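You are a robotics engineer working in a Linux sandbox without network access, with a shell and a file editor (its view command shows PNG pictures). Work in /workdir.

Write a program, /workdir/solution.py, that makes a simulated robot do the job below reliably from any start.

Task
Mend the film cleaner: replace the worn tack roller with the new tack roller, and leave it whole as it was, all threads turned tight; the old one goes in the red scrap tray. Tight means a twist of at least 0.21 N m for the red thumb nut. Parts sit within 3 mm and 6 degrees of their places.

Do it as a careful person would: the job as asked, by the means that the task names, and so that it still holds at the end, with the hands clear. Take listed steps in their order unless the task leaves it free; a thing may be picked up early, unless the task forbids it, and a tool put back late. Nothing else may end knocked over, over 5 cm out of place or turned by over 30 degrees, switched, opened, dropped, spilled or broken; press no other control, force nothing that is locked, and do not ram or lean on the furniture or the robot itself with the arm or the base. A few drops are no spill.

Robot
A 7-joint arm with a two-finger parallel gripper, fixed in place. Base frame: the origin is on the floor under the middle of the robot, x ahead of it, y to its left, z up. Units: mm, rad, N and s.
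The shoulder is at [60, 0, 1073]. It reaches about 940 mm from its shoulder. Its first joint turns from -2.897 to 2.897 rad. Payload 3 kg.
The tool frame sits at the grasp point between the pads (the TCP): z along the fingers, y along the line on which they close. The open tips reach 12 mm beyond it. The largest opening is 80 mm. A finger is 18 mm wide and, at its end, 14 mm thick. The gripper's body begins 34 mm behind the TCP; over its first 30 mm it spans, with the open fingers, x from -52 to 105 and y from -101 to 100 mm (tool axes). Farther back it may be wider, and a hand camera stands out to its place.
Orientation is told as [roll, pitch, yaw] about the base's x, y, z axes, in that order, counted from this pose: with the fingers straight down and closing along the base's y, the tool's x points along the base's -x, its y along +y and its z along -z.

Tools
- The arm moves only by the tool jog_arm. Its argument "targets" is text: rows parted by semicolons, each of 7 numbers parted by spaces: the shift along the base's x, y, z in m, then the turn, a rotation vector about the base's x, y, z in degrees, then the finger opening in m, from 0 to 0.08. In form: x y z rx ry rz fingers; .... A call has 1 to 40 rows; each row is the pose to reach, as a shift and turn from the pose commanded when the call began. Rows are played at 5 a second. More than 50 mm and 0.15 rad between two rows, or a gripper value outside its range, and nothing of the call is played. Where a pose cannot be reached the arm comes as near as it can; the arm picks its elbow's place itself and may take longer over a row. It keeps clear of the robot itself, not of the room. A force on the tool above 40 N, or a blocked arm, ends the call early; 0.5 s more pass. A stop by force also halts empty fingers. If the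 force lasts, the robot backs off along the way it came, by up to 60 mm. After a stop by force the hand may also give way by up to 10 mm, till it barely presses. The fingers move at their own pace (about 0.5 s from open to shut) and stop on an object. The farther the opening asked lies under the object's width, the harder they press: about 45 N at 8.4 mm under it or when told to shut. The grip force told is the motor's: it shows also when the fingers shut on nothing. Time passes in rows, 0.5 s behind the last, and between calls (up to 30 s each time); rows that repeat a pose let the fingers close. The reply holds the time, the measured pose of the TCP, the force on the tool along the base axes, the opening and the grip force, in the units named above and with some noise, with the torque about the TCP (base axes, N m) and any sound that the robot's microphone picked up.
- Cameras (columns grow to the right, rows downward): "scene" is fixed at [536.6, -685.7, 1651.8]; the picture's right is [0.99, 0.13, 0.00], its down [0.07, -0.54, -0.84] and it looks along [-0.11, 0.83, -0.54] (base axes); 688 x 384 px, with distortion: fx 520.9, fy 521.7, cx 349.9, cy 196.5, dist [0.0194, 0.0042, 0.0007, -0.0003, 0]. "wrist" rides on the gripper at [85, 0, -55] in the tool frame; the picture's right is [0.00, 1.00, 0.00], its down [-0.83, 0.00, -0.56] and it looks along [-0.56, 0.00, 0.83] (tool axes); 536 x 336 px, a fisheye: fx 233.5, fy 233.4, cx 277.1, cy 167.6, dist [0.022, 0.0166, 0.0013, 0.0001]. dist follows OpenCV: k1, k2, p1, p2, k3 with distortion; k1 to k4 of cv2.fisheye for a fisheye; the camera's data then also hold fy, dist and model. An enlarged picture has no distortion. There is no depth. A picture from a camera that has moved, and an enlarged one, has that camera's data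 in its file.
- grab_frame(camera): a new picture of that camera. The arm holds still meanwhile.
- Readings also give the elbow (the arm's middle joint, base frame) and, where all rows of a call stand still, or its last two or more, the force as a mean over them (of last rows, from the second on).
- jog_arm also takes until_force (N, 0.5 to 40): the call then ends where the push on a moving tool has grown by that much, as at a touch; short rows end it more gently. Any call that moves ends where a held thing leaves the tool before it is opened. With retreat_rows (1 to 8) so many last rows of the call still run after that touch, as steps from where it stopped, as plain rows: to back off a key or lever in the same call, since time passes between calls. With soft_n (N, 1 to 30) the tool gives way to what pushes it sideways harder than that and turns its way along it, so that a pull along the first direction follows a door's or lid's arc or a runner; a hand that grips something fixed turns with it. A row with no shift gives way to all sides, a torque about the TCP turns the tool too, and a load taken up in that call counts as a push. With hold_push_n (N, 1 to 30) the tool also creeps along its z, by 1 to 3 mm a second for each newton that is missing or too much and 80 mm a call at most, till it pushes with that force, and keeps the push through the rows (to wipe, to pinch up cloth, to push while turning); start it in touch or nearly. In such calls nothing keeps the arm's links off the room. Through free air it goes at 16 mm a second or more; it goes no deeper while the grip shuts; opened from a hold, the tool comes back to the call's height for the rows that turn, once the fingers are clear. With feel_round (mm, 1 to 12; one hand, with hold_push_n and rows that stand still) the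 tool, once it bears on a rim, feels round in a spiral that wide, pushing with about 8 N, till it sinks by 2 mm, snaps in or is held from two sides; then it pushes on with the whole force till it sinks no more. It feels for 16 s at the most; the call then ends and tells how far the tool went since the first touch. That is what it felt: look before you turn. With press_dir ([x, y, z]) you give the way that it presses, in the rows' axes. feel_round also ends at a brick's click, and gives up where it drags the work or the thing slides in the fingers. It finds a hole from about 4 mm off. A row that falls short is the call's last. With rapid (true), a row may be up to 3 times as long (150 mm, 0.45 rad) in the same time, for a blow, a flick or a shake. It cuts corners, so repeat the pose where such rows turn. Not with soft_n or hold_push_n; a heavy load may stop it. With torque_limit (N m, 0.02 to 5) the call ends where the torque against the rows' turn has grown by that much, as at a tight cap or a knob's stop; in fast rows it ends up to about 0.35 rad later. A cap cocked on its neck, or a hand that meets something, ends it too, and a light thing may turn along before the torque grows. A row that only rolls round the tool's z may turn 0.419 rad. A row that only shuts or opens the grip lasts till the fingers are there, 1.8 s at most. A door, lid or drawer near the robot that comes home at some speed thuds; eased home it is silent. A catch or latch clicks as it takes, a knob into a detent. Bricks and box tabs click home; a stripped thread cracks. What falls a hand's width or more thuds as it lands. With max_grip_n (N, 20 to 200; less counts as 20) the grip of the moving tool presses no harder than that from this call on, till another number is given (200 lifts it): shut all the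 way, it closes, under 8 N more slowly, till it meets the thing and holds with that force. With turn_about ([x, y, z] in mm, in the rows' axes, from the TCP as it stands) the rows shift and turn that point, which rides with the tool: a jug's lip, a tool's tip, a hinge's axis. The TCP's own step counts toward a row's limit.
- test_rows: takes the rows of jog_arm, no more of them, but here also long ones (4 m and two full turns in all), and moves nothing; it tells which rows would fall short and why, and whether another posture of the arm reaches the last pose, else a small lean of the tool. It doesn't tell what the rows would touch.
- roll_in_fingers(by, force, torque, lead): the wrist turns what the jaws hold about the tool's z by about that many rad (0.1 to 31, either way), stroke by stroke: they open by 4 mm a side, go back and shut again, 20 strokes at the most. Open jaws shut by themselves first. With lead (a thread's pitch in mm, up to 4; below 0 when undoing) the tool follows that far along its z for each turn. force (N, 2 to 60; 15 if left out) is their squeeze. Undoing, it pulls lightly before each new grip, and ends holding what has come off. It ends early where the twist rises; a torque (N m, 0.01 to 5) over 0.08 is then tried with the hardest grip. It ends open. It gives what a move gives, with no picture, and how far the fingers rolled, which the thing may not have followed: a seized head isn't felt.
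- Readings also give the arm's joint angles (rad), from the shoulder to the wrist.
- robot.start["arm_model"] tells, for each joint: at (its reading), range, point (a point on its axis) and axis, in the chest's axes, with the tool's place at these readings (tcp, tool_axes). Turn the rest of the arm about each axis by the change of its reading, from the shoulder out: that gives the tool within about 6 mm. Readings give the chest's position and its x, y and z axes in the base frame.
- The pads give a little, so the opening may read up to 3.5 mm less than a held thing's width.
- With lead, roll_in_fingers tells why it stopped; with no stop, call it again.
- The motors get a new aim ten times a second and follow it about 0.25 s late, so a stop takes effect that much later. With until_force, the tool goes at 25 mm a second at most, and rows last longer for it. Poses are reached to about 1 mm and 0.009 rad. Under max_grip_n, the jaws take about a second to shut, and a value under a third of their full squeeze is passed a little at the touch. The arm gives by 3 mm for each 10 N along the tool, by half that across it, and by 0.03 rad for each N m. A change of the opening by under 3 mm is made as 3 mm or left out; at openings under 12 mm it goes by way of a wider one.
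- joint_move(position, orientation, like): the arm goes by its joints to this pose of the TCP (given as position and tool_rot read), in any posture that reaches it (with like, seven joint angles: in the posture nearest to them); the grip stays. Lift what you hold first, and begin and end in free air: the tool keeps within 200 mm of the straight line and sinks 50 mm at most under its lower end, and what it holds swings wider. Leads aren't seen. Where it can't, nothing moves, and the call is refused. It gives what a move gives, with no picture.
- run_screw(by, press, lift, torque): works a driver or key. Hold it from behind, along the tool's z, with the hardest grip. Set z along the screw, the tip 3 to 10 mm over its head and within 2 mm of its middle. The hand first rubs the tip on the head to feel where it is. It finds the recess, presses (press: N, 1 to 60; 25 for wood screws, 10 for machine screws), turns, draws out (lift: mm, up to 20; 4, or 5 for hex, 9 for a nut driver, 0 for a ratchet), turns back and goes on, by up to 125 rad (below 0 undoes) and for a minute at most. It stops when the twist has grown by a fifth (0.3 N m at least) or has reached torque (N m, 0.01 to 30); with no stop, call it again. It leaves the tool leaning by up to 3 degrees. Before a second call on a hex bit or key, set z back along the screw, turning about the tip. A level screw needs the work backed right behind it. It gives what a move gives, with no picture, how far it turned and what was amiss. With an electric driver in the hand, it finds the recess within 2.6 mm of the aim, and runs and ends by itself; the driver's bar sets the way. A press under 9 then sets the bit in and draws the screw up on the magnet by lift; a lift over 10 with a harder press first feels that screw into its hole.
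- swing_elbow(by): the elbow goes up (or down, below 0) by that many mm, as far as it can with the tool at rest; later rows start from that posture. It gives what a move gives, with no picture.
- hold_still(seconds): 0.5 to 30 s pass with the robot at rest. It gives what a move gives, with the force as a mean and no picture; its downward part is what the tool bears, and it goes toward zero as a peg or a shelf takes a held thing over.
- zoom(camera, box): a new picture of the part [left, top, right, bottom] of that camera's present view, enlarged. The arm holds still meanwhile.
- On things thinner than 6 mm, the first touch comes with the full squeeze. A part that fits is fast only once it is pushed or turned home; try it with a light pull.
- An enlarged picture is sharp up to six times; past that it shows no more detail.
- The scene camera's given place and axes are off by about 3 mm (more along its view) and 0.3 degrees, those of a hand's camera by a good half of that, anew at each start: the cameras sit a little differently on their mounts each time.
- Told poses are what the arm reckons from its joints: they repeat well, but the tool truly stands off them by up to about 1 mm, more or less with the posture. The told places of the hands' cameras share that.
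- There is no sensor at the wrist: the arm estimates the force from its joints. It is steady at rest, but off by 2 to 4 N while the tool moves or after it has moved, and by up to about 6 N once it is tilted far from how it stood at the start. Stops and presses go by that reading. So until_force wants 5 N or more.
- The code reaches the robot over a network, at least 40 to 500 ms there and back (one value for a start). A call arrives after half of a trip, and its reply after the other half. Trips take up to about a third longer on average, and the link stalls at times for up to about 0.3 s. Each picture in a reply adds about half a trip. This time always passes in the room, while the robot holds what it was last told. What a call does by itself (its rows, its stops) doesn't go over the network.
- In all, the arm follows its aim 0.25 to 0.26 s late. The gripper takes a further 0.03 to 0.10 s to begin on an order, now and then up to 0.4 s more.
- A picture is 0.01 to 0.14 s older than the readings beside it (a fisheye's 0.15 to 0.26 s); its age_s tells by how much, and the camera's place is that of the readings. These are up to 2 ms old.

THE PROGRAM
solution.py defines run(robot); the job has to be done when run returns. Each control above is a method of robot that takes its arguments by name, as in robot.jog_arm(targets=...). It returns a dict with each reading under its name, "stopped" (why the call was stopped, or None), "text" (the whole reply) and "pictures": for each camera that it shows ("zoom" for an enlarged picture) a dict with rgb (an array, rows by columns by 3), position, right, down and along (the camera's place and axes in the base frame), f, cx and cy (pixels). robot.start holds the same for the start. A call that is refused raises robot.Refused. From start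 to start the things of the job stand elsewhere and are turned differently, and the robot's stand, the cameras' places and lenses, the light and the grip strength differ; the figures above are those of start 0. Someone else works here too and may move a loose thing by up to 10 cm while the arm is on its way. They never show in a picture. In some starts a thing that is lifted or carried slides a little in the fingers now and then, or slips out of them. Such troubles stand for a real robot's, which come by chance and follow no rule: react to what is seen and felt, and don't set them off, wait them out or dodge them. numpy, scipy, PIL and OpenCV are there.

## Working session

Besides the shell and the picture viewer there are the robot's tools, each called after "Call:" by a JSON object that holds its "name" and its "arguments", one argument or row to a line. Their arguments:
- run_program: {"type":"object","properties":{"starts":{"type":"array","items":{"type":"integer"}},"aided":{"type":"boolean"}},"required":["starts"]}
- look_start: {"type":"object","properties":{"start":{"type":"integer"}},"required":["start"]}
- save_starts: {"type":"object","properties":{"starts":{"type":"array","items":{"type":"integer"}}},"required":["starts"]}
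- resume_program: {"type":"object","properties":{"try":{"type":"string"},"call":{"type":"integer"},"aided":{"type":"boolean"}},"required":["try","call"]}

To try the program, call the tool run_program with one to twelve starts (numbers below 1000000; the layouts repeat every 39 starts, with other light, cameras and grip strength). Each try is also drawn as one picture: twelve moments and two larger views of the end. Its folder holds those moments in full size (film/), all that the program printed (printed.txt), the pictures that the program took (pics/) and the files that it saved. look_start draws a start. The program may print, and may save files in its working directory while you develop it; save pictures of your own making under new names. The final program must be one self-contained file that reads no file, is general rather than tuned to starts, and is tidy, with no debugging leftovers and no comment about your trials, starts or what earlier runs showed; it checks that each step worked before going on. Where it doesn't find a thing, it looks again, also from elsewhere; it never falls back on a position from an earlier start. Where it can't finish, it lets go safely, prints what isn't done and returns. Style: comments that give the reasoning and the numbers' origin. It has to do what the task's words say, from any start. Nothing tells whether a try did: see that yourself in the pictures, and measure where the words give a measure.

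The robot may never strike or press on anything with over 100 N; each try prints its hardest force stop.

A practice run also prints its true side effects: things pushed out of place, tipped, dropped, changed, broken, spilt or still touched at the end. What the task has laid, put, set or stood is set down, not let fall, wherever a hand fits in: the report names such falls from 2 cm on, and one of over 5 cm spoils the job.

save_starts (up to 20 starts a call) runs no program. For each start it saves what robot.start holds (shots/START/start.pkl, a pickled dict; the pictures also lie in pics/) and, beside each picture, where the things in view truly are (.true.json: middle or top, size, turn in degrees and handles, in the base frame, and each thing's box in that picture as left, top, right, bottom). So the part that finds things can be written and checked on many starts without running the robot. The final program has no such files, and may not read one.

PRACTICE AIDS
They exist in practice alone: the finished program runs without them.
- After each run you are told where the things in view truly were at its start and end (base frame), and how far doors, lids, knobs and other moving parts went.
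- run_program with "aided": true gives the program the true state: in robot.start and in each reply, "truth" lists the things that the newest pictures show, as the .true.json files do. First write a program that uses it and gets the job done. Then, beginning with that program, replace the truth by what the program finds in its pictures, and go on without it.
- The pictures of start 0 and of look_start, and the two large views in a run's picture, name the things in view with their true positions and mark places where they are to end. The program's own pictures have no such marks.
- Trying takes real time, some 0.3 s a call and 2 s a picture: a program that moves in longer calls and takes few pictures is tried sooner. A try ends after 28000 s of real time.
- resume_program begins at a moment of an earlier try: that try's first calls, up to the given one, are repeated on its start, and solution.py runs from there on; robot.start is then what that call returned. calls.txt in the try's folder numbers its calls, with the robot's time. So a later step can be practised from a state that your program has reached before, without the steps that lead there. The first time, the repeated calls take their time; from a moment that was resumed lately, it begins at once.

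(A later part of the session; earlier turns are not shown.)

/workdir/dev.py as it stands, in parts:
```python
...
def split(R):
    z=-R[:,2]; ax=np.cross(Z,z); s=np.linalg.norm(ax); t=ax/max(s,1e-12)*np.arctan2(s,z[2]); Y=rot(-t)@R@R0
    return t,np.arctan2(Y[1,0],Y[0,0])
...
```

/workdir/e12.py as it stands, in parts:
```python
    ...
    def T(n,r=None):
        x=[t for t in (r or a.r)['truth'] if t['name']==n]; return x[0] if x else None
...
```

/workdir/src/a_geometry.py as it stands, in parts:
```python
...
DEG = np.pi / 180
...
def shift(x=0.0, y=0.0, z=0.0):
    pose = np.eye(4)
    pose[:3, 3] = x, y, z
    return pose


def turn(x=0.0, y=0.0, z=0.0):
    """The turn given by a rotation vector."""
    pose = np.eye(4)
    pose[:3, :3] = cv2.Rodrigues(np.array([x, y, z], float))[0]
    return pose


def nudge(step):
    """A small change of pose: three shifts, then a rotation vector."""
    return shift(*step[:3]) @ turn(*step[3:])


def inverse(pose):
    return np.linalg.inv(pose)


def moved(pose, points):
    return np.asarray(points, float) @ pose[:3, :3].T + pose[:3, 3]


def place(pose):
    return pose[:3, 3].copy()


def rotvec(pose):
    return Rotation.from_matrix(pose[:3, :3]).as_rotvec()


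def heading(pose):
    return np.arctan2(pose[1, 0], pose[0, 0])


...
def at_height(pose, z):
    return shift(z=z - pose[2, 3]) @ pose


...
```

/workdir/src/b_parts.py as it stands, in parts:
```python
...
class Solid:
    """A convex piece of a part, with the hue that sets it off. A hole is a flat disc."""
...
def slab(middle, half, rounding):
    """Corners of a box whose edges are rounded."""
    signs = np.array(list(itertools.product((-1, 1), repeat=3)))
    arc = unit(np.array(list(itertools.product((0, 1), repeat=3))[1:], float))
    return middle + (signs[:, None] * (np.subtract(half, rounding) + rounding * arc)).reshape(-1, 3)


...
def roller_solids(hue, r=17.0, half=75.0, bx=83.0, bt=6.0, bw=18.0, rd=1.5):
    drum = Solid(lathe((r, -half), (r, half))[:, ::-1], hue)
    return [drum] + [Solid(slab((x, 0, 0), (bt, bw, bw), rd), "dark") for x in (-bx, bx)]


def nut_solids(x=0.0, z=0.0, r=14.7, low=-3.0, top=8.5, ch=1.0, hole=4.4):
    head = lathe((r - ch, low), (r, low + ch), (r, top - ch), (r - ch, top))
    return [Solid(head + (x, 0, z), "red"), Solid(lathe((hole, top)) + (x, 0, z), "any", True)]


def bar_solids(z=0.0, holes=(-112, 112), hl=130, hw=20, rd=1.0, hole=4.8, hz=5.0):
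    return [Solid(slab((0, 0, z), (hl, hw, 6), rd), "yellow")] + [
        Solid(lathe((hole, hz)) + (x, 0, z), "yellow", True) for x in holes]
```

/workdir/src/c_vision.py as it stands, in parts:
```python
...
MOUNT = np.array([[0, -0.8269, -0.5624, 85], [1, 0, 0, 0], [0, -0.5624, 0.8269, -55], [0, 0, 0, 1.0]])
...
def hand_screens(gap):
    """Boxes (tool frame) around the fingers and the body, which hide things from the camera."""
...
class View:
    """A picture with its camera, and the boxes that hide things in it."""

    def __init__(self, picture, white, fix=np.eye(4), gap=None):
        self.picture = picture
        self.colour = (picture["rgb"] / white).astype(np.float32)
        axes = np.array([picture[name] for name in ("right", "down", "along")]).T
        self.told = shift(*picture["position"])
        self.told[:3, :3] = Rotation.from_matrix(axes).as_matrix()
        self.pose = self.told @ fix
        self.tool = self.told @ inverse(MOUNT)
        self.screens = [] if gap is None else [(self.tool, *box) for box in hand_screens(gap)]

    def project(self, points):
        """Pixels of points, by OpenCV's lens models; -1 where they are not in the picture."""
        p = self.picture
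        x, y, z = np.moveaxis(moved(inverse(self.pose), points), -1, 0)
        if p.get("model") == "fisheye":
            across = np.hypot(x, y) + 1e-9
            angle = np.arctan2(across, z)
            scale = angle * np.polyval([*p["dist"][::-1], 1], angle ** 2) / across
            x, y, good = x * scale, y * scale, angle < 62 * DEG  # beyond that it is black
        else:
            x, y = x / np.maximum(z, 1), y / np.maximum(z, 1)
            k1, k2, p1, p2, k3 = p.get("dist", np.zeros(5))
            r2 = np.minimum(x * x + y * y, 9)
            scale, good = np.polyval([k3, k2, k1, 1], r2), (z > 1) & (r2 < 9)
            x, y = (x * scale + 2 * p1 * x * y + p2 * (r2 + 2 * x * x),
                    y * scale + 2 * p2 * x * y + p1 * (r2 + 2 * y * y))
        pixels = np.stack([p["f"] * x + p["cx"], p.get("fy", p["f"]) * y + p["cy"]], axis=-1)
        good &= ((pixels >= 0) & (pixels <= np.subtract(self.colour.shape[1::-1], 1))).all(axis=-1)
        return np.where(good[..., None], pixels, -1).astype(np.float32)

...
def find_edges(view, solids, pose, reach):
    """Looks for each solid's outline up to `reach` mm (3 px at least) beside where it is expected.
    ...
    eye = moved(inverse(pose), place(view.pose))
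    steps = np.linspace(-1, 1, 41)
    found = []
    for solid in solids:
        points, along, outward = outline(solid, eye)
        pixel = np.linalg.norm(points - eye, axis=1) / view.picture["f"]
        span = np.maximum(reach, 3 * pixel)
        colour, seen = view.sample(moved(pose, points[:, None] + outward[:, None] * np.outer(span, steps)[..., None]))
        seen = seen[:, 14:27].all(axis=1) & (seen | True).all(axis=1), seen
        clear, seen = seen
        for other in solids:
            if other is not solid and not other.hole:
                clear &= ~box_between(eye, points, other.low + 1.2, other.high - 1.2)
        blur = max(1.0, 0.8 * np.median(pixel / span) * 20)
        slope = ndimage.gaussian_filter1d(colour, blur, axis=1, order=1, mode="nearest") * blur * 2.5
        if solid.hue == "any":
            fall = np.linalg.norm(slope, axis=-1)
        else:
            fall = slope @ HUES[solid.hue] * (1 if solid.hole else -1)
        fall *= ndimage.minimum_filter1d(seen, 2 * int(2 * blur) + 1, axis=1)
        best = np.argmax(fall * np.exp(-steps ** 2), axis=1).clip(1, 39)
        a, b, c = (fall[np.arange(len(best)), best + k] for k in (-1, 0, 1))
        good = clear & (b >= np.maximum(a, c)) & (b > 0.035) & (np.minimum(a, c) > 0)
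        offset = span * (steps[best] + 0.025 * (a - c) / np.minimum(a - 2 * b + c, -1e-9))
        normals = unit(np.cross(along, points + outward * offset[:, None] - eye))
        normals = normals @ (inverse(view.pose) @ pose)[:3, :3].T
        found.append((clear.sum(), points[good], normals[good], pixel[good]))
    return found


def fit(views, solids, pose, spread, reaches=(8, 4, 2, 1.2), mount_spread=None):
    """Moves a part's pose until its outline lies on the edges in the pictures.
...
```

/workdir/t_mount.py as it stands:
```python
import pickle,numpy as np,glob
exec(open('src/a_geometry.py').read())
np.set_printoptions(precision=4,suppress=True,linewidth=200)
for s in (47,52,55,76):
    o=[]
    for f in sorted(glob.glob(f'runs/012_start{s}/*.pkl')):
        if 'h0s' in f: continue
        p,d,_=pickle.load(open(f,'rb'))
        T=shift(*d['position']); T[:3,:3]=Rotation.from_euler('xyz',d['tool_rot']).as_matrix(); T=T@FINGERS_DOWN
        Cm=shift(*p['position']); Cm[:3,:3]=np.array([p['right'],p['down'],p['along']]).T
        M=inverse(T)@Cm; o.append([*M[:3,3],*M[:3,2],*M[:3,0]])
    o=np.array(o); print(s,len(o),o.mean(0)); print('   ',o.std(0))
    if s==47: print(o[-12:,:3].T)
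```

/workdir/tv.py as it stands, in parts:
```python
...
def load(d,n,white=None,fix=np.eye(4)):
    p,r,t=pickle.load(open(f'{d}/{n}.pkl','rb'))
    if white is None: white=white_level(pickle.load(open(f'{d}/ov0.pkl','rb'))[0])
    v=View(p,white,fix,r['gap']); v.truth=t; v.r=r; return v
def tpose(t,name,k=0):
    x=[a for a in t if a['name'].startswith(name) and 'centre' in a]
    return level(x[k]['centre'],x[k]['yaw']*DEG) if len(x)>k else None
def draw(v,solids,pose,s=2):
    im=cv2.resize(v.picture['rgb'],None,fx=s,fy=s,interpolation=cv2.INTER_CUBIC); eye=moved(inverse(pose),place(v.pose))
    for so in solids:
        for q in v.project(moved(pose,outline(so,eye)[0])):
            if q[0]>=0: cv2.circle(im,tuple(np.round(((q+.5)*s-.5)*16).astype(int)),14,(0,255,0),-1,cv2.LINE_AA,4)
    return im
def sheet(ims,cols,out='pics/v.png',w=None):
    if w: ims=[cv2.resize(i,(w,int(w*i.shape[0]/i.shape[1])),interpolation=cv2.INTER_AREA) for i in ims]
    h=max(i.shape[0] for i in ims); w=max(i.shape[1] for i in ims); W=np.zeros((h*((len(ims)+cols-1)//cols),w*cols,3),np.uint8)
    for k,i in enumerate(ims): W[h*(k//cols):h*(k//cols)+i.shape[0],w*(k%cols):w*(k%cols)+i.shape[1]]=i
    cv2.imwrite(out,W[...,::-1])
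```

Call:
{"name": "run_program", "arguments": {
  "starts": [1,47,52,55,76],
  "aided": true
}}

```text
start 1: the program crashed; ended at 38 s after 22 calls; force stops 0; side effects: none; picture: runs/019_start1/film.png
truly, at the start (base frame, mm): new tack roller middle [279.0, 711.0, 758.0], turned -150.0 degrees; white adhesive roll middle [541.0, 562.0, 837.0], turned -45.0 degrees; yellow bridge bar middle [541.0, 562.0, 862.0], turned -45.0 degrees; red thumb nut middle [462.0, 641.0, 877.0], turned -45.0 degrees; red thumb nut middle [620.0, 483.0, 877.0], turned -45.0 degrees; worn tack roller middle [541.0, 562.0, 801.0], turned -45.0 degrees; red scrap tray top [767.0, 378.0, 744.0], turned -45.0 degrees
truly, at the end (base frame, mm): new tack roller middle [279.0, 711.0, 758.0], turned -150.0 degrees; white adhesive roll middle [541.0, 562.0, 837.0], turned -45.0 degrees; yellow bridge bar middle [541.0, 562.0, 862.0], turned -45.0 degrees; red thumb nut middle [462.0, 641.0, 877.0], turned -45.0 degrees; red thumb nut middle [620.0, 483.0, 877.0], turned -45.0 degrees; worn tack roller middle [541.0, 562.0, 801.0], turned -45.0 degrees; red scrap tray top [767.0, 378.0, 744.0], turned -45.0 degrees; red scrap tray middle [767.0, 378.0, 755.0], turned -45.0 degrees; leaflet middle [678.0, 752.0, 873.0], turned -50.0 degrees; test lever middle [869.0, 240.0, 759.0], turned -44.0 degrees
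Traceback (most recent call last):
  File "solution.py", line 84, in run
    a.go(P(U,V,z),ori(y+yy,pp),hold=1); still(); a.pic(f'cal{k}'); zoom(f'z{k}',P(112*np.sign(U),0,878),26); k+=1
    ~~~~^^^^^^^^^^^^^^^^^^^^^^^^^^^^^^
  File "solution.py", line 41, in go
    if 'out of reach' in r['text']: raise RuntimeError(r['text'])
                                    ^^^^^^^^^^^^^^^^^^^^^^^^^^^^^
RuntimeError: t: 37.6
position: [608.4, 471.6, 925.3]
tool_rot: [0.174, 0.323, 1.287]
force: [-2.6, 1.2, 0.8]
wrist_torque: [-0.04, -0.43, 0.07]
finger_gap: 80.1
grip_force: 0.0
joint angles: [0.665, 1.196, 0.176, 0.497, -0.176, 1.822, -0.51]
elbow: [306.0, 211.0, 1113.2]
out of reach, approached as far as the arm can: row 11 (row 11: the arm is stretched; short by 2.0 mm and 0.052 rad)
joints allow a turn about the tool's z of: [2.618, -3.142]
chest position: [0.1, 0.1, 1073.1]
chest axes: [[1.0, 0.0, 0.0], [0.0, 1.0, 0.0], [0.0, 0.0, 1.0]]

start 47: the program ran to its end; ended at 120 s after 83 calls; force stops 0; side effects: none; picture: runs/019_start47/film.png
truly, at the start (base frame, mm): new tack roller middle [293.0, 495.0, 758.0], turned -77.0 degrees; white adhesive roll middle [576.0, 385.0, 837.0], turned -45.0 degrees; yellow bridge bar middle [576.0, 385.0, 862.0], turned -45.0 degrees; red thumb nut middle [497.0, 465.0, 877.0], turned -45.0 degrees; red thumb nut middle [655.0, 306.0, 877.0], turned -45.0 degrees; worn tack roller middle [576.0, 385.0, 801.0], turned -45.0 degrees; red scrap tray top [803.0, 202.0, 744.0], turned -45.0 degrees
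truly, at the end (base frame, mm): new tack roller middle [292.0, 495.0, 758.0], turned -77.0 degrees; white adhesive roll middle [576.0, 385.0, 837.0], turned -45.0 degrees; yellow bridge bar middle [576.0, 385.0, 862.0], turned -45.0 degrees; red thumb nut middle [497.0, 465.0, 877.0], turned -45.0 degrees; red thumb nut middle [655.0, 306.0, 877.0], turned -45.0 degrees; worn tack roller middle [576.0, 385.0, 801.0], turned -45.0 degrees; red scrap tray top [803.0, 202.0, 744.0], turned -45.0 degrees; leaflet middle [710.0, 612.0, 873.0], turned -56.0 degrees
down 116.9 [293.1, 494.4, 758.1] [0.1, 9.8, 102.9] [-0.5, 1.1, -1.8] [-0.19, -0.14, 0.05] 33.7 35.5 stopped in row 15: the force on the tool changed by as much as was asked; the commanded pose now lies on the row's line, as far along as the tool got

start 52: the program ran to its end; ended at 122 s after 83 calls; force stops 0; side effects: none; picture: runs/019_start52/film.png
truly, at the start (base frame, mm): new tack roller middle [177.0, 604.0, 758.0], turned -40.0 degrees; white adhesive roll middle [470.0, 491.0, 837.0], turned -45.0 degrees; yellow bridge bar middle [470.0, 491.0, 862.0], turned -45.0 degrees; red thumb nut middle [391.0, 571.0, 877.0], turned -45.0 degrees; red thumb nut middle [549.0, 412.0, 877.0], turned -45.0 degrees; worn tack roller middle [470.0, 491.0, 801.0], turned -45.0 degrees; red scrap tray top [697.0, 308.0, 744.0], turned -45.0 degrees
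truly, at the end (base frame, mm): new tack roller middle [177.0, 604.0, 758.0], turned -40.0 degrees; white adhesive roll middle [470.0, 491.0, 837.0], turned -45.0 degrees; yellow bridge bar middle [470.0, 491.0, 862.0], turned -45.0 degrees; red thumb nut middle [391.0, 571.0, 877.0], turned -45.0 degrees; red thumb nut middle [549.0, 412.0, 877.0], turned -45.0 degrees; worn tack roller middle [470.0, 491.0, 801.0], turned -45.0 degrees; red scrap tray top [697.0, 308.0, 744.0], turned -45.0 degrees; leaflet middle [568.0, 749.0, 873.0], turned -45.0 degrees
down 118.9 [177.6, 603.5, 758.2] [0.2, 9.8, 140.0] [-2.0, -1.1, -1.5] [0.08, -0.21, 0.15] 33.4 32.9 stopped in row 15: the force on the tool changed by as much as was asked; the commanded pose now lies on the row's line, as far along as the tool got

start 55: the program ran to its end; ended at 114 s after 83 calls; force stops 0; side effects: none; picture: runs/019_start55/film.png
truly, at the start (base frame, mm): new tack roller middle [29.0, 661.0, 758.0], turned 3.0 degrees; white adhesive roll middle [329.0, 562.0, 837.0], turned -45.0 degrees; yellow bridge bar middle [329.0, 562.0, 862.0], turned -45.0 degrees; red thumb nut middle [250.0, 641.0, 877.0], turned -45.0 degrees; red thumb nut middle [408.0, 483.0, 877.0], turned -45.0 degrees; worn tack roller middle [329.0, 562.0, 801.0], turned -45.0 degrees; red scrap tray top [555.0, 378.0, 744.0], turned -45.0 degrees
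truly, at the end (base frame, mm): new tack roller middle [30.0, 661.0, 758.0], turned 3.0 degrees; white adhesive roll middle [329.0, 562.0, 837.0], turned -45.0 degrees; yellow bridge bar middle [329.0, 562.0, 862.0], turned -45.0 degrees; red thumb nut middle [250.0, 641.0, 877.0], turned -45.0 degrees; red thumb nut middle [408.0, 483.0, 877.0], turned -45.0 degrees; worn tack roller middle [329.0, 562.0, 801.0], turned -45.0 degrees; red scrap tray top [555.0, 378.0, 744.0], turned -45.0 degrees
down 110.9 [29.5, 661.0, 757.9] [0.0, 10.1, -176.9] [0.9, 1.2, -0.1] [-0.13, 0.33, -0.16] 33.5 44.0 stopped in row 15: the force on the tool changed by as much as was asked; the commanded pose now lies on the row's line, as far along as the tool got

start 76: the program ran to its end; ended at 122 s after 83 calls; force stops 2, the hardest at 56 N; side effects: none; picture: runs/019_start76/film.png
truly, at the start (base frame, mm): new tack roller middle [723.0, 249.0, 758.0], turned -139.0 degrees; white adhesive roll middle [730.0, -85.0, 837.0], turned -90.0 degrees; yellow bridge bar middle [730.0, -85.0, 862.0], turned -90.0 degrees; red thumb nut middle [730.0, 27.0, 877.0], turned -90.0 degrees; red thumb nut middle [730.0, -197.0, 877.0], turned -90.0 degrees; worn tack roller middle [730.0, -85.0, 801.0], turned -90.0 degrees; red scrap tray top [740.0, -287.0, 748.0], turned 178.0 degrees
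truly, at the end (base frame, mm): new tack roller middle [673.0, 288.0, 758.0], turned -138.0 degrees; white adhesive roll middle [730.0, -85.0, 837.0], turned -90.0 degrees; yellow bridge bar middle [730.0, -85.0, 862.0], turned -90.0 degrees; red thumb nut middle [730.0, 27.0, 877.0], turned -90.0 degrees; red thumb nut middle [730.0, -197.0, 877.0], turned -90.0 degrees; worn tack roller middle [730.0, -85.0, 801.0], turned -90.0 degrees; red scrap tray top [740.0, -287.0, 748.0], turned 178.0 degrees; leaflet middle [996.0, -93.0, 873.0], turned -97.0 degrees
down 118.5 [723.7, 247.4, 755.3] [2.7, 9.0, 42.2] [0.6, 0.8, 0.7] [-0.33, 0.32, 0.17] 0.0 26.6 None
```

```bash
cd /workdir && grep -E "^t:|^position|new tack|^stopped" runs/019_start76/log.txt | awk '/^t:/{t=$2} /^position/{p=$0} /^stopped/{print t,p,substr($0,1,70)} /new tack/{c=$6 $7 $8 $14; if(c!=l){print t,p,c; l=c}}' | head -20
sed -i 's/for s in (47,52,55,76)/for s in (47,52,55)/; s/012_start/019_start/' t_mount.py; python t_mount.py | head -7
cat > t2.py <<'EOF'
exec(open('tv.py').read())
import inspect
def calib(sets,make,x0,names,free_fix=True):
    # sets: list of dict(V,pose,spread,fix)
    x=np.array(x0,float)
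    for it,reach in enumerate((4,2.5,1.5,1.2,1.2)):
        S=make(*x); E=[]
        for s in sets:
            for v in s['V']: v.pose=v.told@s['fix']
            s['pose'],s['share'],f=fit(s['V'],S,s['pose'],s['spread'],(reach,),(2,2,2,.004,.004,.004) if free_fix else None); s['fix']=s['fix']@f
            for v in s['V']: v.pose=v.told@s['fix']
        # linearise: outward motion of each edge point per size, by the solid's support function
        rows=[];rhs=[]; n=len(x); m=12*len(sets)
        D=[make(*(x+0.05*np.eye(n)[k])) for k in range(n)]
        for si,s in enumerate(sets):
            for v in s['V']:
                B=inverse(v.pose)@s['pose']
                for j,(_,P,N,pix) in enumerate(find_edges(v,S,s['pose'],reach)):
                    if not len(P): continue
                    Np=N@B[:3,:3]; mid=(S[j].low+S[j].high)/2; sg=np.sign(np.sum(Np*(P-mid),1))[:,None]; Np=Np*sg; N=N*sg
                    Pc=moved(B,P); r=np.sum(Pc*N,1); w=1/np.hypot(.2,.35*pix); w=w/np.sqrt(1+(r*w/max(1,reach))**2)
                    near=np.argsort(-(Np@S[j].corners.T-0.02*np.linalg.norm(P[:,None]-S[j].corners[None],axis=2)),1)[:,0]
                    J=np.zeros((len(P),n+m))
                    for k in range(n): J[:,k]=np.sum((D[k][j].corners[near]-S[j].corners[near])*Np,1)/.05
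                    J[:,n+12*si:n+12*si+6]=np.c_[Np,np.cross(P,Np)]*(np.array(s['spread'])>0)
                    if free_fix: J[:,n+12*si+6:n+12*si+12]=-np.c_[N,np.cross(Pc,N)]
                    rows.append(J*w[:,None]); rhs.append(-r*w)
        J=np.vstack(rows); r=np.concatenate(rhs); H=J.T@J+np.diag(np.r_[np.ones(n)*2,np.tile([.01]*3+[1]*3+[.5]*3+[1e5]*3,len(sets))]); d=np.linalg.solve(H,J.T@r)
        x=x+d[:n]
        for si,s in enumerate(sets): s['pose']=s['pose']@nudge(d[n+12*si:][:6]); s['fix']=s['fix']@nudge(d[n+12*si+6:][:6])
    print({k:round(a,2) for k,a in zip(names.split(),x)},'sd',np.sqrt(np.diag(np.linalg.inv(H))[:n]),[round(s['share'],2) for s in sets],'rms',r.std().round(2)); return x
if __name__=='__main__':
    def make(sp,r,low,ch,hole,hl,hw,bz,bt,rd):
        return nut_solids(-sp,136.5,r,low,8.5,ch,hole)+nut_solids(sp,136.5,r,low,8.5,ch,hole)+[Solid(slab((0,0,bz),(hl,hw,bt),rd),'yellow')]
    for pre in ('z','cal'):
        sets=[]
        for s in (47,52,55,76):
            d=f'runs/019_start{s}'; V=[load(d,f'{p}{k}') for k in range(10) for p in {pre,'cal'}]
            sets.append(dict(V=V,pose=at_height(tpose(V[0].truth,'yellow'),740),spread=(5,5,5,0,0,.05),fix=np.eye(4)))
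        x=calib(sets,make,[112,14.6,-2,1,4.4,130,20,122,6,1],'sp r low ch hole hl hw bz bt rd')
        for s in sets: print(place(s['pose']),MOUNT[:3,:3]@place(s['fix']),MOUNT[:3,:3]@rotvec(s['fix'])/DEG)
        if pre=='z':
            pickle.dump([s['fix'] for s in sets],open('fix019.pkl','wb'))
            s=sets[0]; sheet([draw(v,make(*x),s['pose'],1) for v in s['V'] if v.picture['rgb'].shape[0]==536][:6],3)
EOF
python t2.py
```

```text
0.0 position: [434.2, 166.9, 1100.5] [723.0,249.0,758.0],-139.0,
78.7 position: [722.7, 249.2, 818.3] [681.0,281.0,758.0],-139.0,
80.1 position: [722.7, 249.2, 818.5] [674.0,286.0,758.0],-139.0,
102.4 position: [723.3, 249.6, 784.8] stopped in row 2: the force on the tool passed its limit at 56 N (the 
105.1 position: [727.0, 250.6, 778.9] stopped in row 9: the force on the tool passed its limit at 40 N (the 
105.1 position: [727.0, 250.6, 778.9] [673.0,288.0,758.0],-138.0,
47 36 [ 84.5423  -0.1286 -55.2746  -0.5618   0.0002   0.8273   0.0003   1.      -0.    ]
    [0.6421 0.7941 0.1829 0.0008 0.0008 0.0006 0.0006 0.     0.0007]
[[ 84.0508  85.5946  85.4832  84.3823  84.658   84.2867  83.9659  84.661   84.5913  84.1764  85.8821  85.599 ]
 [  0.244   -1.1592   0.8287   0.5147  -0.7819   0.432    0.4474  -1.1157  -1.1854   0.3588   0.9846   0.9846]
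 [-55.1555 -55.0354 -55.1451 -55.2462 -55.0855 -55.649  -55.1385 -55.5049 -55.3042 -55.1681 -55.1304 -55.031 ]]
52 36 [ 85.4375  -0.4202 -55.1345  -0.5622  -0.0003   0.827   -0.0009   1.      -0.0002]
    [1.0984 0.8132 0.2172 0.0008 0.0009 0.0005 0.0008 0.     0.0008]
{'sp': np.float64(112.03), 'r': np.float64(14.71), 'low': np.float64(-2.84), 'ch': np.float64(1.39), 'hole': np.float64(4.19), 'hl': np.float64(130.0), 'hw': np.float64(19.92), 'bz': np.float64(121.76), 'bt': np.float64(6.06), 'rd': np.float64(0.89)} sd [0.01 0.01 0.03 0.02 0.   0.03 0.03 0.04 0.08 0.15] [np.float64(0.43), np.float64(0.35), np.float64(0.32), np.float64(0.45)] rms 0.57
[577.39 385.29 739.61] [-0.43 -0.31  0.3 ] [-0.21 -0.03  0.03]
[471.51 491.07 741.86] [-0.99 -0.26  3.09] [ 0.2  -0.4  -0.24]
[327.94 563.01 740.67] [-0.24  0.26 -0.52] [ 0.16 -0.35 -0.08]
[731.04 -85.38 740.17] [ 1.19  0.79 -0.32] [-0.06 -0.26 -0.04]
{'sp': np.float64(112.01), 'r': np.float64(14.58), 'low': np.float64(-2.98), 'ch': np.float64(1.39), 'hole': np.float64(4.05), 'hl': np.float64(130.22), 'hw': np.float64(19.99), 'bz': np.float64(121.75), 'bt': np.float64(6.03), 'rd': np.float64(1.42)} sd [0.01 0.02 0.04 0.04 0.01 0.05 0.03 0.04 0.11 0.19] [np.float64(0.29), np.float64(0.24), np.float64(0.29), np.float64(0.35)] rms 0.33
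[577.4  385.29 739.88] [-0.64 -0.05 -0.09] [-0.14 -0.03 -0.04]
[471.45 491.08 742.51] [-1.25 -0.1   1.92] [ 0.18 -0.3  -0.34]
[327.91 563.02 741.43] [-0.6   0.51 -1.53] [ 0.23 -0.26 -0.22]
[731.05 -85.39 740.4 ] [ 0.9   1.05 -0.68] [-0.03 -0.23 -0.07]
```

View /workdir/pics/v.png

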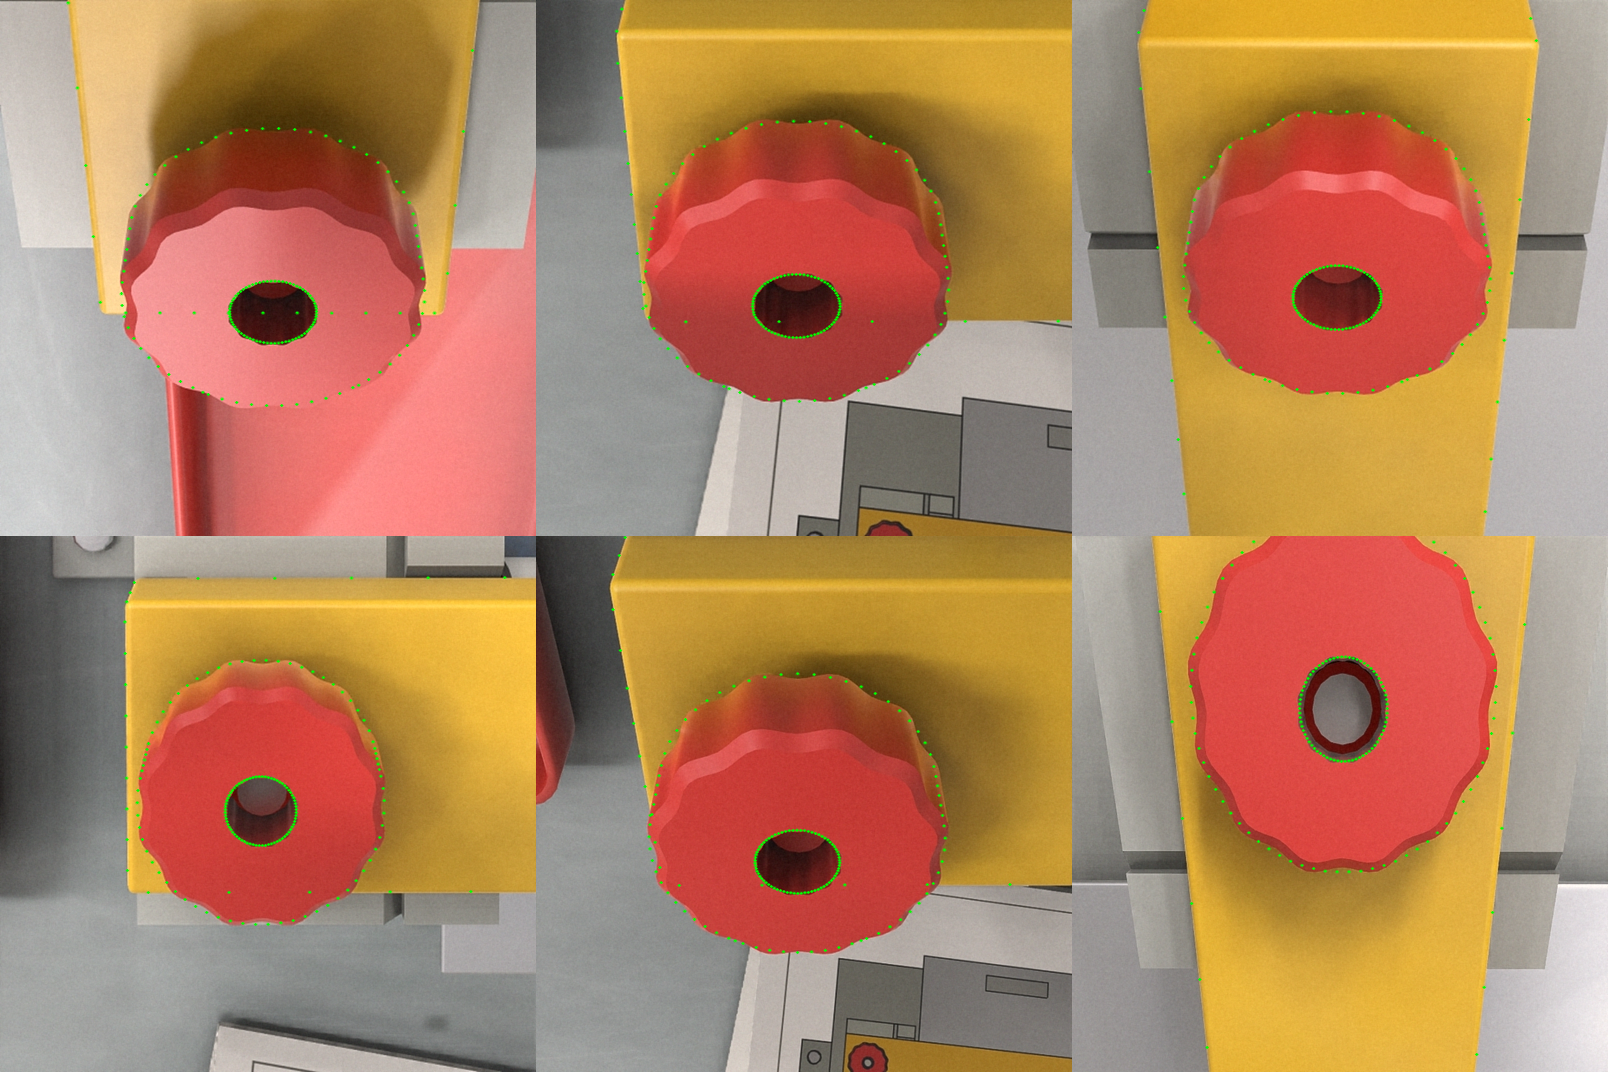

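```bash
cd /workdir && python - <<'EOF'
import re
s=open('src/c_vision.py').read()
old=s[s.index('    def __init__(self, picture, white'):s.index('    def project')]
new='''    def __init__(self, picture, white, pose=None):
        self.picture, self.pose, self.screens = picture, pose, []
        self.colour = (picture["rgb"] / white).astype(np.float32)
        if pose is None:
            self.pose = shift(*picture["position"])
            self.pose[:3, :3] = np.array([picture[name] for name in ("right", "down", "along")]).T

'''
s=s.replace(old,new)
s=s.replace('''        seen = seen[:, 14:27].all(axis=1) & (seen | True).all(axis=1), seen
        clear, seen = seen
''','''        clear = seen[:, 12:29].all(axis=1)
''')
open('src/c_vision.py','w').write(s)
s=open('tv.py').read()
s=s.replace("v=View(p,white,fix,r['gap']); v.truth=t","T=shift(*r['position']); T[:3,:3]=Rotation.from_euler('xyz',r['tool_rot']).as_matrix(); T=T@FINGERS_DOWN\n    v=View(p,white,T@MOUNT@fix); v.told=T@MOUNT; v.tool=T; v.screens=[(T,*b) for b in hand_screens(r['gap'])]; v.truth=t")
open('tv.py','w').write(s)
EOF
python t2.py; cat > t3.py <<'EOF'
exec(open('tv.py').read())
S=nut_solids(-112,136.5,14.7,-2.9,8.5,1.4,4.2)+nut_solids(112,136.5,14.7,-2.9,8.5,1.4,4.2)+bar_solids(121.8,())
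F=pickle.load(open('fix019.pkl','rb'))
for s,fix in zip((47,52,55,76),F):
    d=f'runs/019_start{s}'; V=[load(d,f'{p}{k}',fix=fix) for k in range(10) for p in ('z','cal')]
    M,sh,_=fit(V,S,at_height(tpose(V[0].truth,'yellow'),740),(5,5,5,0,0,.05))
    print(s,[np.round(place(inverse(M)@fit(V[2*k:2*k+2],S,M,(3,3,0,0,0,0),(2,1.2))[0])[:2],2).tolist() for k in range(10)])
    for v in V[2:4]: print([(int(f[0]),len(f[1])) for f in find_edges(v,S,M,1.2)],[(int(f[0]),len(f[1])) for f in find_edges(v,S,M,3)])
EOF
python t3.py
```

```text
{'sp': np.float64(112.0), 'r': np.float64(14.73), 'low': np.float64(-2.87), 'ch': np.float64(1.43), 'hole': np.float64(4.19), 'hl': np.float64(129.97), 'hw': np.float64(19.92), 'bz': np.float64(121.65), 'bt': np.float64(6.05), 'rd': np.float64(0.85)} sd [0.01 0.01 0.03 0.02 0.   0.03 0.03 0.03 0.07 0.14] [np.float64(0.4), np.float64(0.36), np.float64(0.35), np.float64(0.42)] rms 0.56
[576.99 384.37 739.16] [-0.33 -0.38  0.77] [-0.18 -0.05 -0.04]
[470.38 491.91 741.02] [-0.98 -0.26  3.46] [ 0.11 -0.28 -0.1 ]
[328.92 562.   739.68] [-0.21  0.47  0.31] [ 0.17 -0.3  -0.03]
[730.03 -85.08 740.18] [ 1.18  0.79 -0.79] [-0.09 -0.11  0.04]
{'sp': np.float64(111.98), 'r': np.float64(14.6), 'low': np.float64(-2.92), 'ch': np.float64(1.41), 'hole': np.float64(4.05), 'hl': np.float64(130.21), 'hw': np.float64(20.04), 'bz': np.float64(121.75), 'bt': np.float64(6.23), 'rd': np.float64(1.76)} sd [0.01 0.02 0.04 0.04 0.01 0.05 0.03 0.04 0.09 0.16] [np.float64(0.32), np.float64(0.2), np.float64(0.29), np.float64(0.31)] rms 0.32
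[577.03 384.37 739.47] [-0.64 -0.04  0.27] [-0.12  0.   -0.06]
[470.33 491.99 741.61] [-1.15 -0.25  2.31] [ 0.01 -0.21 -0.2 ]
[328.89 562.02 740.18] [-0.56  0.7  -0.36] [ 0.23 -0.25 -0.13]
[730.   -85.06 740.34] [ 0.94  1.08 -1.05] [-0.07 -0.1  -0.  ]
47 [[0.21, 0.05], [-0.1, 0.03], [-0.01, 0.12], [-0.08, -0.04], [0.0, -0.16], [-0.09, 0.03], [0.08, 0.0], [0.06, -0.01], [0.13, 0.07], [-0.05, -0.12]]
[(0, 0), (0, 0), (72, 64), (72, 69), (13, 12)] [(0, 0), (0, 0), (72, 71), (72, 72), (13, 13)]
[(32, 15), (0, 0), (72, 17), (72, 34), (55, 26)] [(32, 15), (0, 0), (72, 44), (72, 66), (55, 41)]
52 [[-0.01, -0.05], [0.11, -0.12], [0.18, 0.06], [-0.34, 0.01], [0.09, 0.05], [-0.17, -0.02], [-0.14, -0.16], [0.09, 0.09], [0.03, -0.01], [-0.18, 0.16]]
[(0, 0), (0, 0), (72, 61), (72, 69), (13, 13)] [(0, 0), (0, 0), (72, 68), (72, 71), (13, 12)]
[(23, 10), (0, 0), (72, 10), (72, 13), (51, 13)] [(23, 10), (0, 0), (72, 35), (72, 47), (51, 22)]
55 [[0.06, -0.02], [-0.01, -0.11], [0.02, 0.04], [-0.17, 0.03], [0.26, -0.02], [-0.05, 0.09], [-0.16, -0.15], [-0.03, -0.02], [0.0, -0.02], [0.14, 0.3]]
[(0, 0), (0, 0), (72, 64), (72, 70), (13, 13)] [(0, 0), (0, 0), (72, 71), (72, 71), (13, 13)]
[(27, 13), (0, 0), (72, 13), (72, 20), (55, 18)] [(27, 13), (0, 0), (72, 48), (72, 63), (55, 35)]
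76 [[0.02, 0.18], [-0.02, 0.02], [0.15, -0.06], [-0.01, -0.04], [0.06, -0.09], [-0.12, 0.08], [-0.12, 0.04], [-0.02, 0.08], [0.1, -0.03], [-0.06, -0.1]]
[(0, 0), (0, 0), (72, 62), (72, 71), (13, 13)] [(0, 0), (0, 0), (72, 71), (72, 72), (13, 13)]
[(32, 23), (0, 0), (72, 14), (72, 26), (55, 16)] [(32, 23), (0, 0), (72, 46), (72, 61), (55, 36)]
```

```bash
cd /workdir && python - <<'EOF'
s=open('src/c_vision.py').read()
old=s[s.index('        best = np.argmax(fall'):s.index('        offset = span')]
new='''        peaks = np.zeros_like(fall)
        lower, upper = np.minimum(fall[:, :-2], fall[:, 2:]), np.maximum(fall[:, :-2], fall[:, 2:])
        peaks[:, 1:-1] = fall[:, 1:-1] * (fall[:, 1:-1] >= upper) * (lower > 0)
        best = np.argmax(peaks * np.exp(-steps ** 2), axis=1).clip(1, 39)
        a, b, c = (fall[np.arange(len(best)), best + k] for k in (-1, 0, 1))
        good = clear & (peaks[np.arange(len(best)), best] > 0.035)
'''
s=s.replace(old,new); open('src/c_vision.py','w').write(s)
EOF
python t2.py | cut -c1-420; cat > t3.py <<'EOF'
exec(open('tv.py').read())
S=nut_solids(-112,136.5,14.7,-2.9,8.5,1.4,4.2)+nut_solids(112,136.5,14.7,-2.9,8.5,1.4,4.2)+bar_solids(121.8,())
F=pickle.load(open('fix019.pkl','rb'))
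for s,fix in zip((47,52,55,76),F):
    d=f'runs/019_start{s}'; V=[load(d,f'{p}{k}',fix=fix) for k in range(10) for p in ('z','cal')]
    M,sh,f=fit(V[::2],S,at_height(tpose(V[0].truth,'yellow'),740),(5,5,5,0,0,.05),mount_spread=(2,2,2,.004,.004,.004))
    for v in V: v.pose=v.pose@f
    m,sh2,f2=fit(V[1::2],S,M,(0,0,0,0,0,1e-6),(2,1.2),mount_spread=(0,0,0,.01,.01,0))
    print(s,round(sh,2),round(sh2,2),'native px offset',rotvec(f2)*233.5,place(M),MOUNT[:3,:3]@place(fix@f),MOUNT[:3,:3]@rotvec(fix@f)/DEG)
EOF
python t3.py
```

```text
{'sp': np.float64(112.0), 'r': np.float64(14.61), 'low': np.float64(-2.96), 'ch': np.float64(1.39), 'hole': np.float64(4.1), 'hl': np.float64(130.08), 'hw': np.float64(19.96), 'bz': np.float64(121.65), 'bt': np.float64(6.05), 'rd': np.float64(1.26)} sd [0.01 0.01 0.02 0.02 0.   0.02 0.02 0.02 0.06 0.1 ] [np.float64(0.92), np.float64(0.91), np.float64(0.9), np.float64(0.93)] rms 0.68
[576.97 384.38 739.17] [-0.43 -0.23  0.75] [-0.15 -0.06 -0.08]
[470.37 491.93 741.3 ] [-1.12 -0.18  3.11] [ 0.13 -0.26 -0.15]
[328.94 562.03 739.96] [-0.39  0.44  0.07] [ 0.19 -0.3  -0.15]
[730.03 -85.06 740.24] [ 1.08  0.86 -0.82] [-0.09 -0.14 -0.02]
{'sp': np.float64(111.99), 'r': np.float64(14.55), 'low': np.float64(-2.93), 'ch': np.float64(1.39), 'hole': np.float64(4.03), 'hl': np.float64(130.16), 'hw': np.float64(20.0), 'bz': np.float64(121.79), 'bt': np.float64(6.13), 'rd': np.float64(1.56)} sd [0.01 0.01 0.03 0.02 0.01 0.03 0.02 0.03 0.07 0.13] [np.float64(0.92), np.float64(0.93), np.float64(0.91), np.float64(0.96)] rms 0.57
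[577.   384.36 739.3 ] [-0.59 -0.04  0.45] [-0.12 -0.01 -0.08]
[470.37 491.94 741.58] [-1.28 -0.01  2.57] [ 0.16 -0.19 -0.17]
[328.94 562.03 740.14] [-0.54  0.6  -0.29] [ 0.2  -0.27 -0.16]
[730.02 -85.09 740.35] [ 0.95  1.04 -1.05] [-0.06 -0.11 -0.02]
47 0.95 0.91 native px offset [-0.58  0.57  0.  ] [577.01 384.38 739.66] [-0.76 -0.34 -0.17] [-0.16  0.25 -0.01]
52 0.93 0.92 native px offset [-0.5   0.49  0.  ] [470.38 491.92 741.33] [-1.22 -0.23  2.86] [ 0.12 -0.1  -0.08]
55 0.94 0.9 native px offset [-0.47  0.6   0.  ] [328.93 562.   739.88] [-0.42  0.56 -0.04] [ 0.21 -0.17  0.03]
76 0.96 0.95 native px offset [-0.5   0.55  0.  ] [730.04 -85.09 740.52] [ 0.92  0.78 -1.4 ] [-0.11  0.07  0.08]
```

```bash
cd /workdir && python - <<'EOF'
s=open('src/c_vision.py').read()
s=s.replace('''p.get("fy", p["f"]) * y + p["cy"]], axis=-1)
''','''p.get("fy", p["f"]) * y + p["cy"]], axis=-1)
        pixels -= 0.5  # cx and cy count from a pixel's corner, OpenCV from its middle
''')
open('src/c_vision.py','w').write(s)
EOF
python t2.py | cut -c1-420; python t3.py
cat > t4.py <<'EOF'
exec(open('t2.py').read().split("if __name__")[0])
F=pickle.load(open('fix019.pkl','rb'))
def make(r,half,bx,bt,bw,rd): return roller_solids('blue',r,half,bx,bt,bw,rd)
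sets=[]
for s,fix in zip((47,52,55),F):
    d=f'runs/019_start{s}'; V=[load(d,n,fix=fix) for n in 'h0 r0 r1 r2 r3 rz0 rz1 rz2 rz3'.split()]
    sets.append(dict(V=V,pose=tpose(V[0].truth,'new'),spread=(5,5,3,.02,.02,.05),fix=fix))
    V2=[load(d,n,fix=fix) for n in 'c0 cz0'.split()]
    sets.append(dict(V=V2,pose=tpose(V[0].truth,'new'),spread=(5,5,3,.02,.02,.05),fix=fix))
x=calib(sets[::2],make,[17,75,83,6,18,1.5],'r half bx bt bw rd',False)
x=calib(sets,make,x,'r half bx bt bw rd',False)
for s in sets: print(place(s['pose']),rotvec(turn(z=-heading(s['pose']))@s['pose'])/DEG,heading(s['pose'])/DEG, place(inverse(s['V'][0].tool)@s['pose']))
s=sets[0]; sheet([draw(v,make(*x),s['pose'],1) for v in s['V'][5:]]+[draw(v,make(*x),sets[1]['pose'],1) for v in sets[1]['V']],3)
EOF
python t4.py
```

```text
{'sp': np.float64(112.0), 'r': np.float64(14.66), 'low': np.float64(-2.9), 'ch': np.float64(1.44), 'hole': np.float64(4.12), 'hl': np.float64(130.03), 'hw': np.float64(19.95), 'bz': np.float64(121.8), 'bt': np.float64(5.93), 'rd': np.float64(1.07)} sd [0.   0.01 0.02 0.02 0.   0.02 0.02 0.02 0.05 0.09] [np.float64(0.93), np.float64(0.92), np.float64(0.92), np.float64(0.95)] rms 0.63
[577.   384.38 739.32] [-0.54 -0.16  0.42] [-0.04  0.1  -0.03]
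[470.38 491.93 741.41] [-1.22 -0.11  2.79] [ 0.23 -0.09 -0.1 ]
[328.94 562.02 739.99] [-0.45  0.53 -0.14] [ 0.29 -0.15 -0.09]
[730.03 -85.08 740.35] [ 1.    0.94 -1.08] [0.02 0.01 0.05]
{'sp': np.float64(111.99), 'r': np.float64(14.56), 'low': np.float64(-2.89), 'ch': np.float64(1.38), 'hole': np.float64(4.03), 'hl': np.float64(130.17), 'hw': np.float64(19.99), 'bz': np.float64(121.85), 'bt': np.float64(6.15), 'rd': np.float64(1.56)} sd [0.01 0.01 0.03 0.02 0.01 0.03 0.02 0.03 0.07 0.13] [np.float64(0.92), np.float64(0.93), np.float64(0.92), np.float64(0.95)] rms 0.57
[577.   384.36 739.23] [-0.56 -0.09  0.52] [-0.03  0.1  -0.02]
[470.37 491.94 741.5 ] [-1.26 -0.05  2.64] [ 0.24 -0.08 -0.1 ]
[328.95 562.03 740.06] [-0.51  0.55 -0.2 ] [ 0.29 -0.15 -0.1 ]
[730.03 -85.09 740.25] [ 0.99  1.   -0.95] [ 0.02 -0.    0.05]
47 0.95 0.91 native px offset [-0.17  0.16  0.  ] [577.01 384.38 739.66] [-0.73 -0.33 -0.16] [-0.12  0.26 -0.01]
52 0.93 0.92 native px offset [-0.09  0.08  0.  ] [470.38 491.92 741.37] [-1.22 -0.23  2.81] [ 0.15 -0.07 -0.08]
55 0.93 0.91 native px offset [-0.08  0.21  0.  ] [328.93 562.   739.93] [-0.43  0.56 -0.12] [ 0.24 -0.13  0.03]
76 0.96 0.94 native px offset [-0.09  0.14  0.  ] [730.04 -85.09 740.53] [ 0.94  0.78 -1.41] [-0.08  0.09  0.08]
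{'r': np.float64(16.88), 'half': np.float64(74.5), 'bx': np.float64(82.95), 'bt': np.float64(5.98), 'bw': np.float64(17.97), 'rd': np.float64(1.58)} sd [0.01 0.03 0.03 0.02 0.02 0.07] [np.float64(0.86), np.float64(0.81), np.float64(0.79)] rms 0.64
{'r': np.float64(16.85), 'half': np.float64(74.51), 'bx': np.float64(82.95), 'bt': np.float64(5.98), 'bw': np.float64(18.02), 'rd': np.float64(1.69)} sd [0.01 0.03 0.03 0.02 0.02 0.07] [np.float64(0.85), np.float64(0.75), np.float64(0.8), np.float64(0.83), np.float64(0.79), np.float64(0.79)] rms 0.65
[294.12 494.34 757.24] [-0.11 -0.09 -0.  ] -77.22092416799156 [-34.91  -0.07 197.81]
[293.32 494.32 758.4 ] [ 0.05  0.56 -0.  ] -77.10046489528474 [ 0.33 -0.05 -0.15]
[176.64 604.51 758.9 ] [ 0.26  0.28 -0.  ] -40.32490805331265 [-35.8   -0.74 196.27]
[175.53 603.53 763.32] [ 2.29  3.11 -0.06] -39.74720870305524 [-0.42  0.65 -4.96]
[ 29.79 661.49 757.85] [-0.01  0.11  0.  ] 2.5396854713115706 [-33.91  -0.34 197.57]
[ 29.01 659.52 764.34] [ 3.13  4.47 -0.12] 3.8402545061193307 [ 1.08  1.48 -6.46]
```

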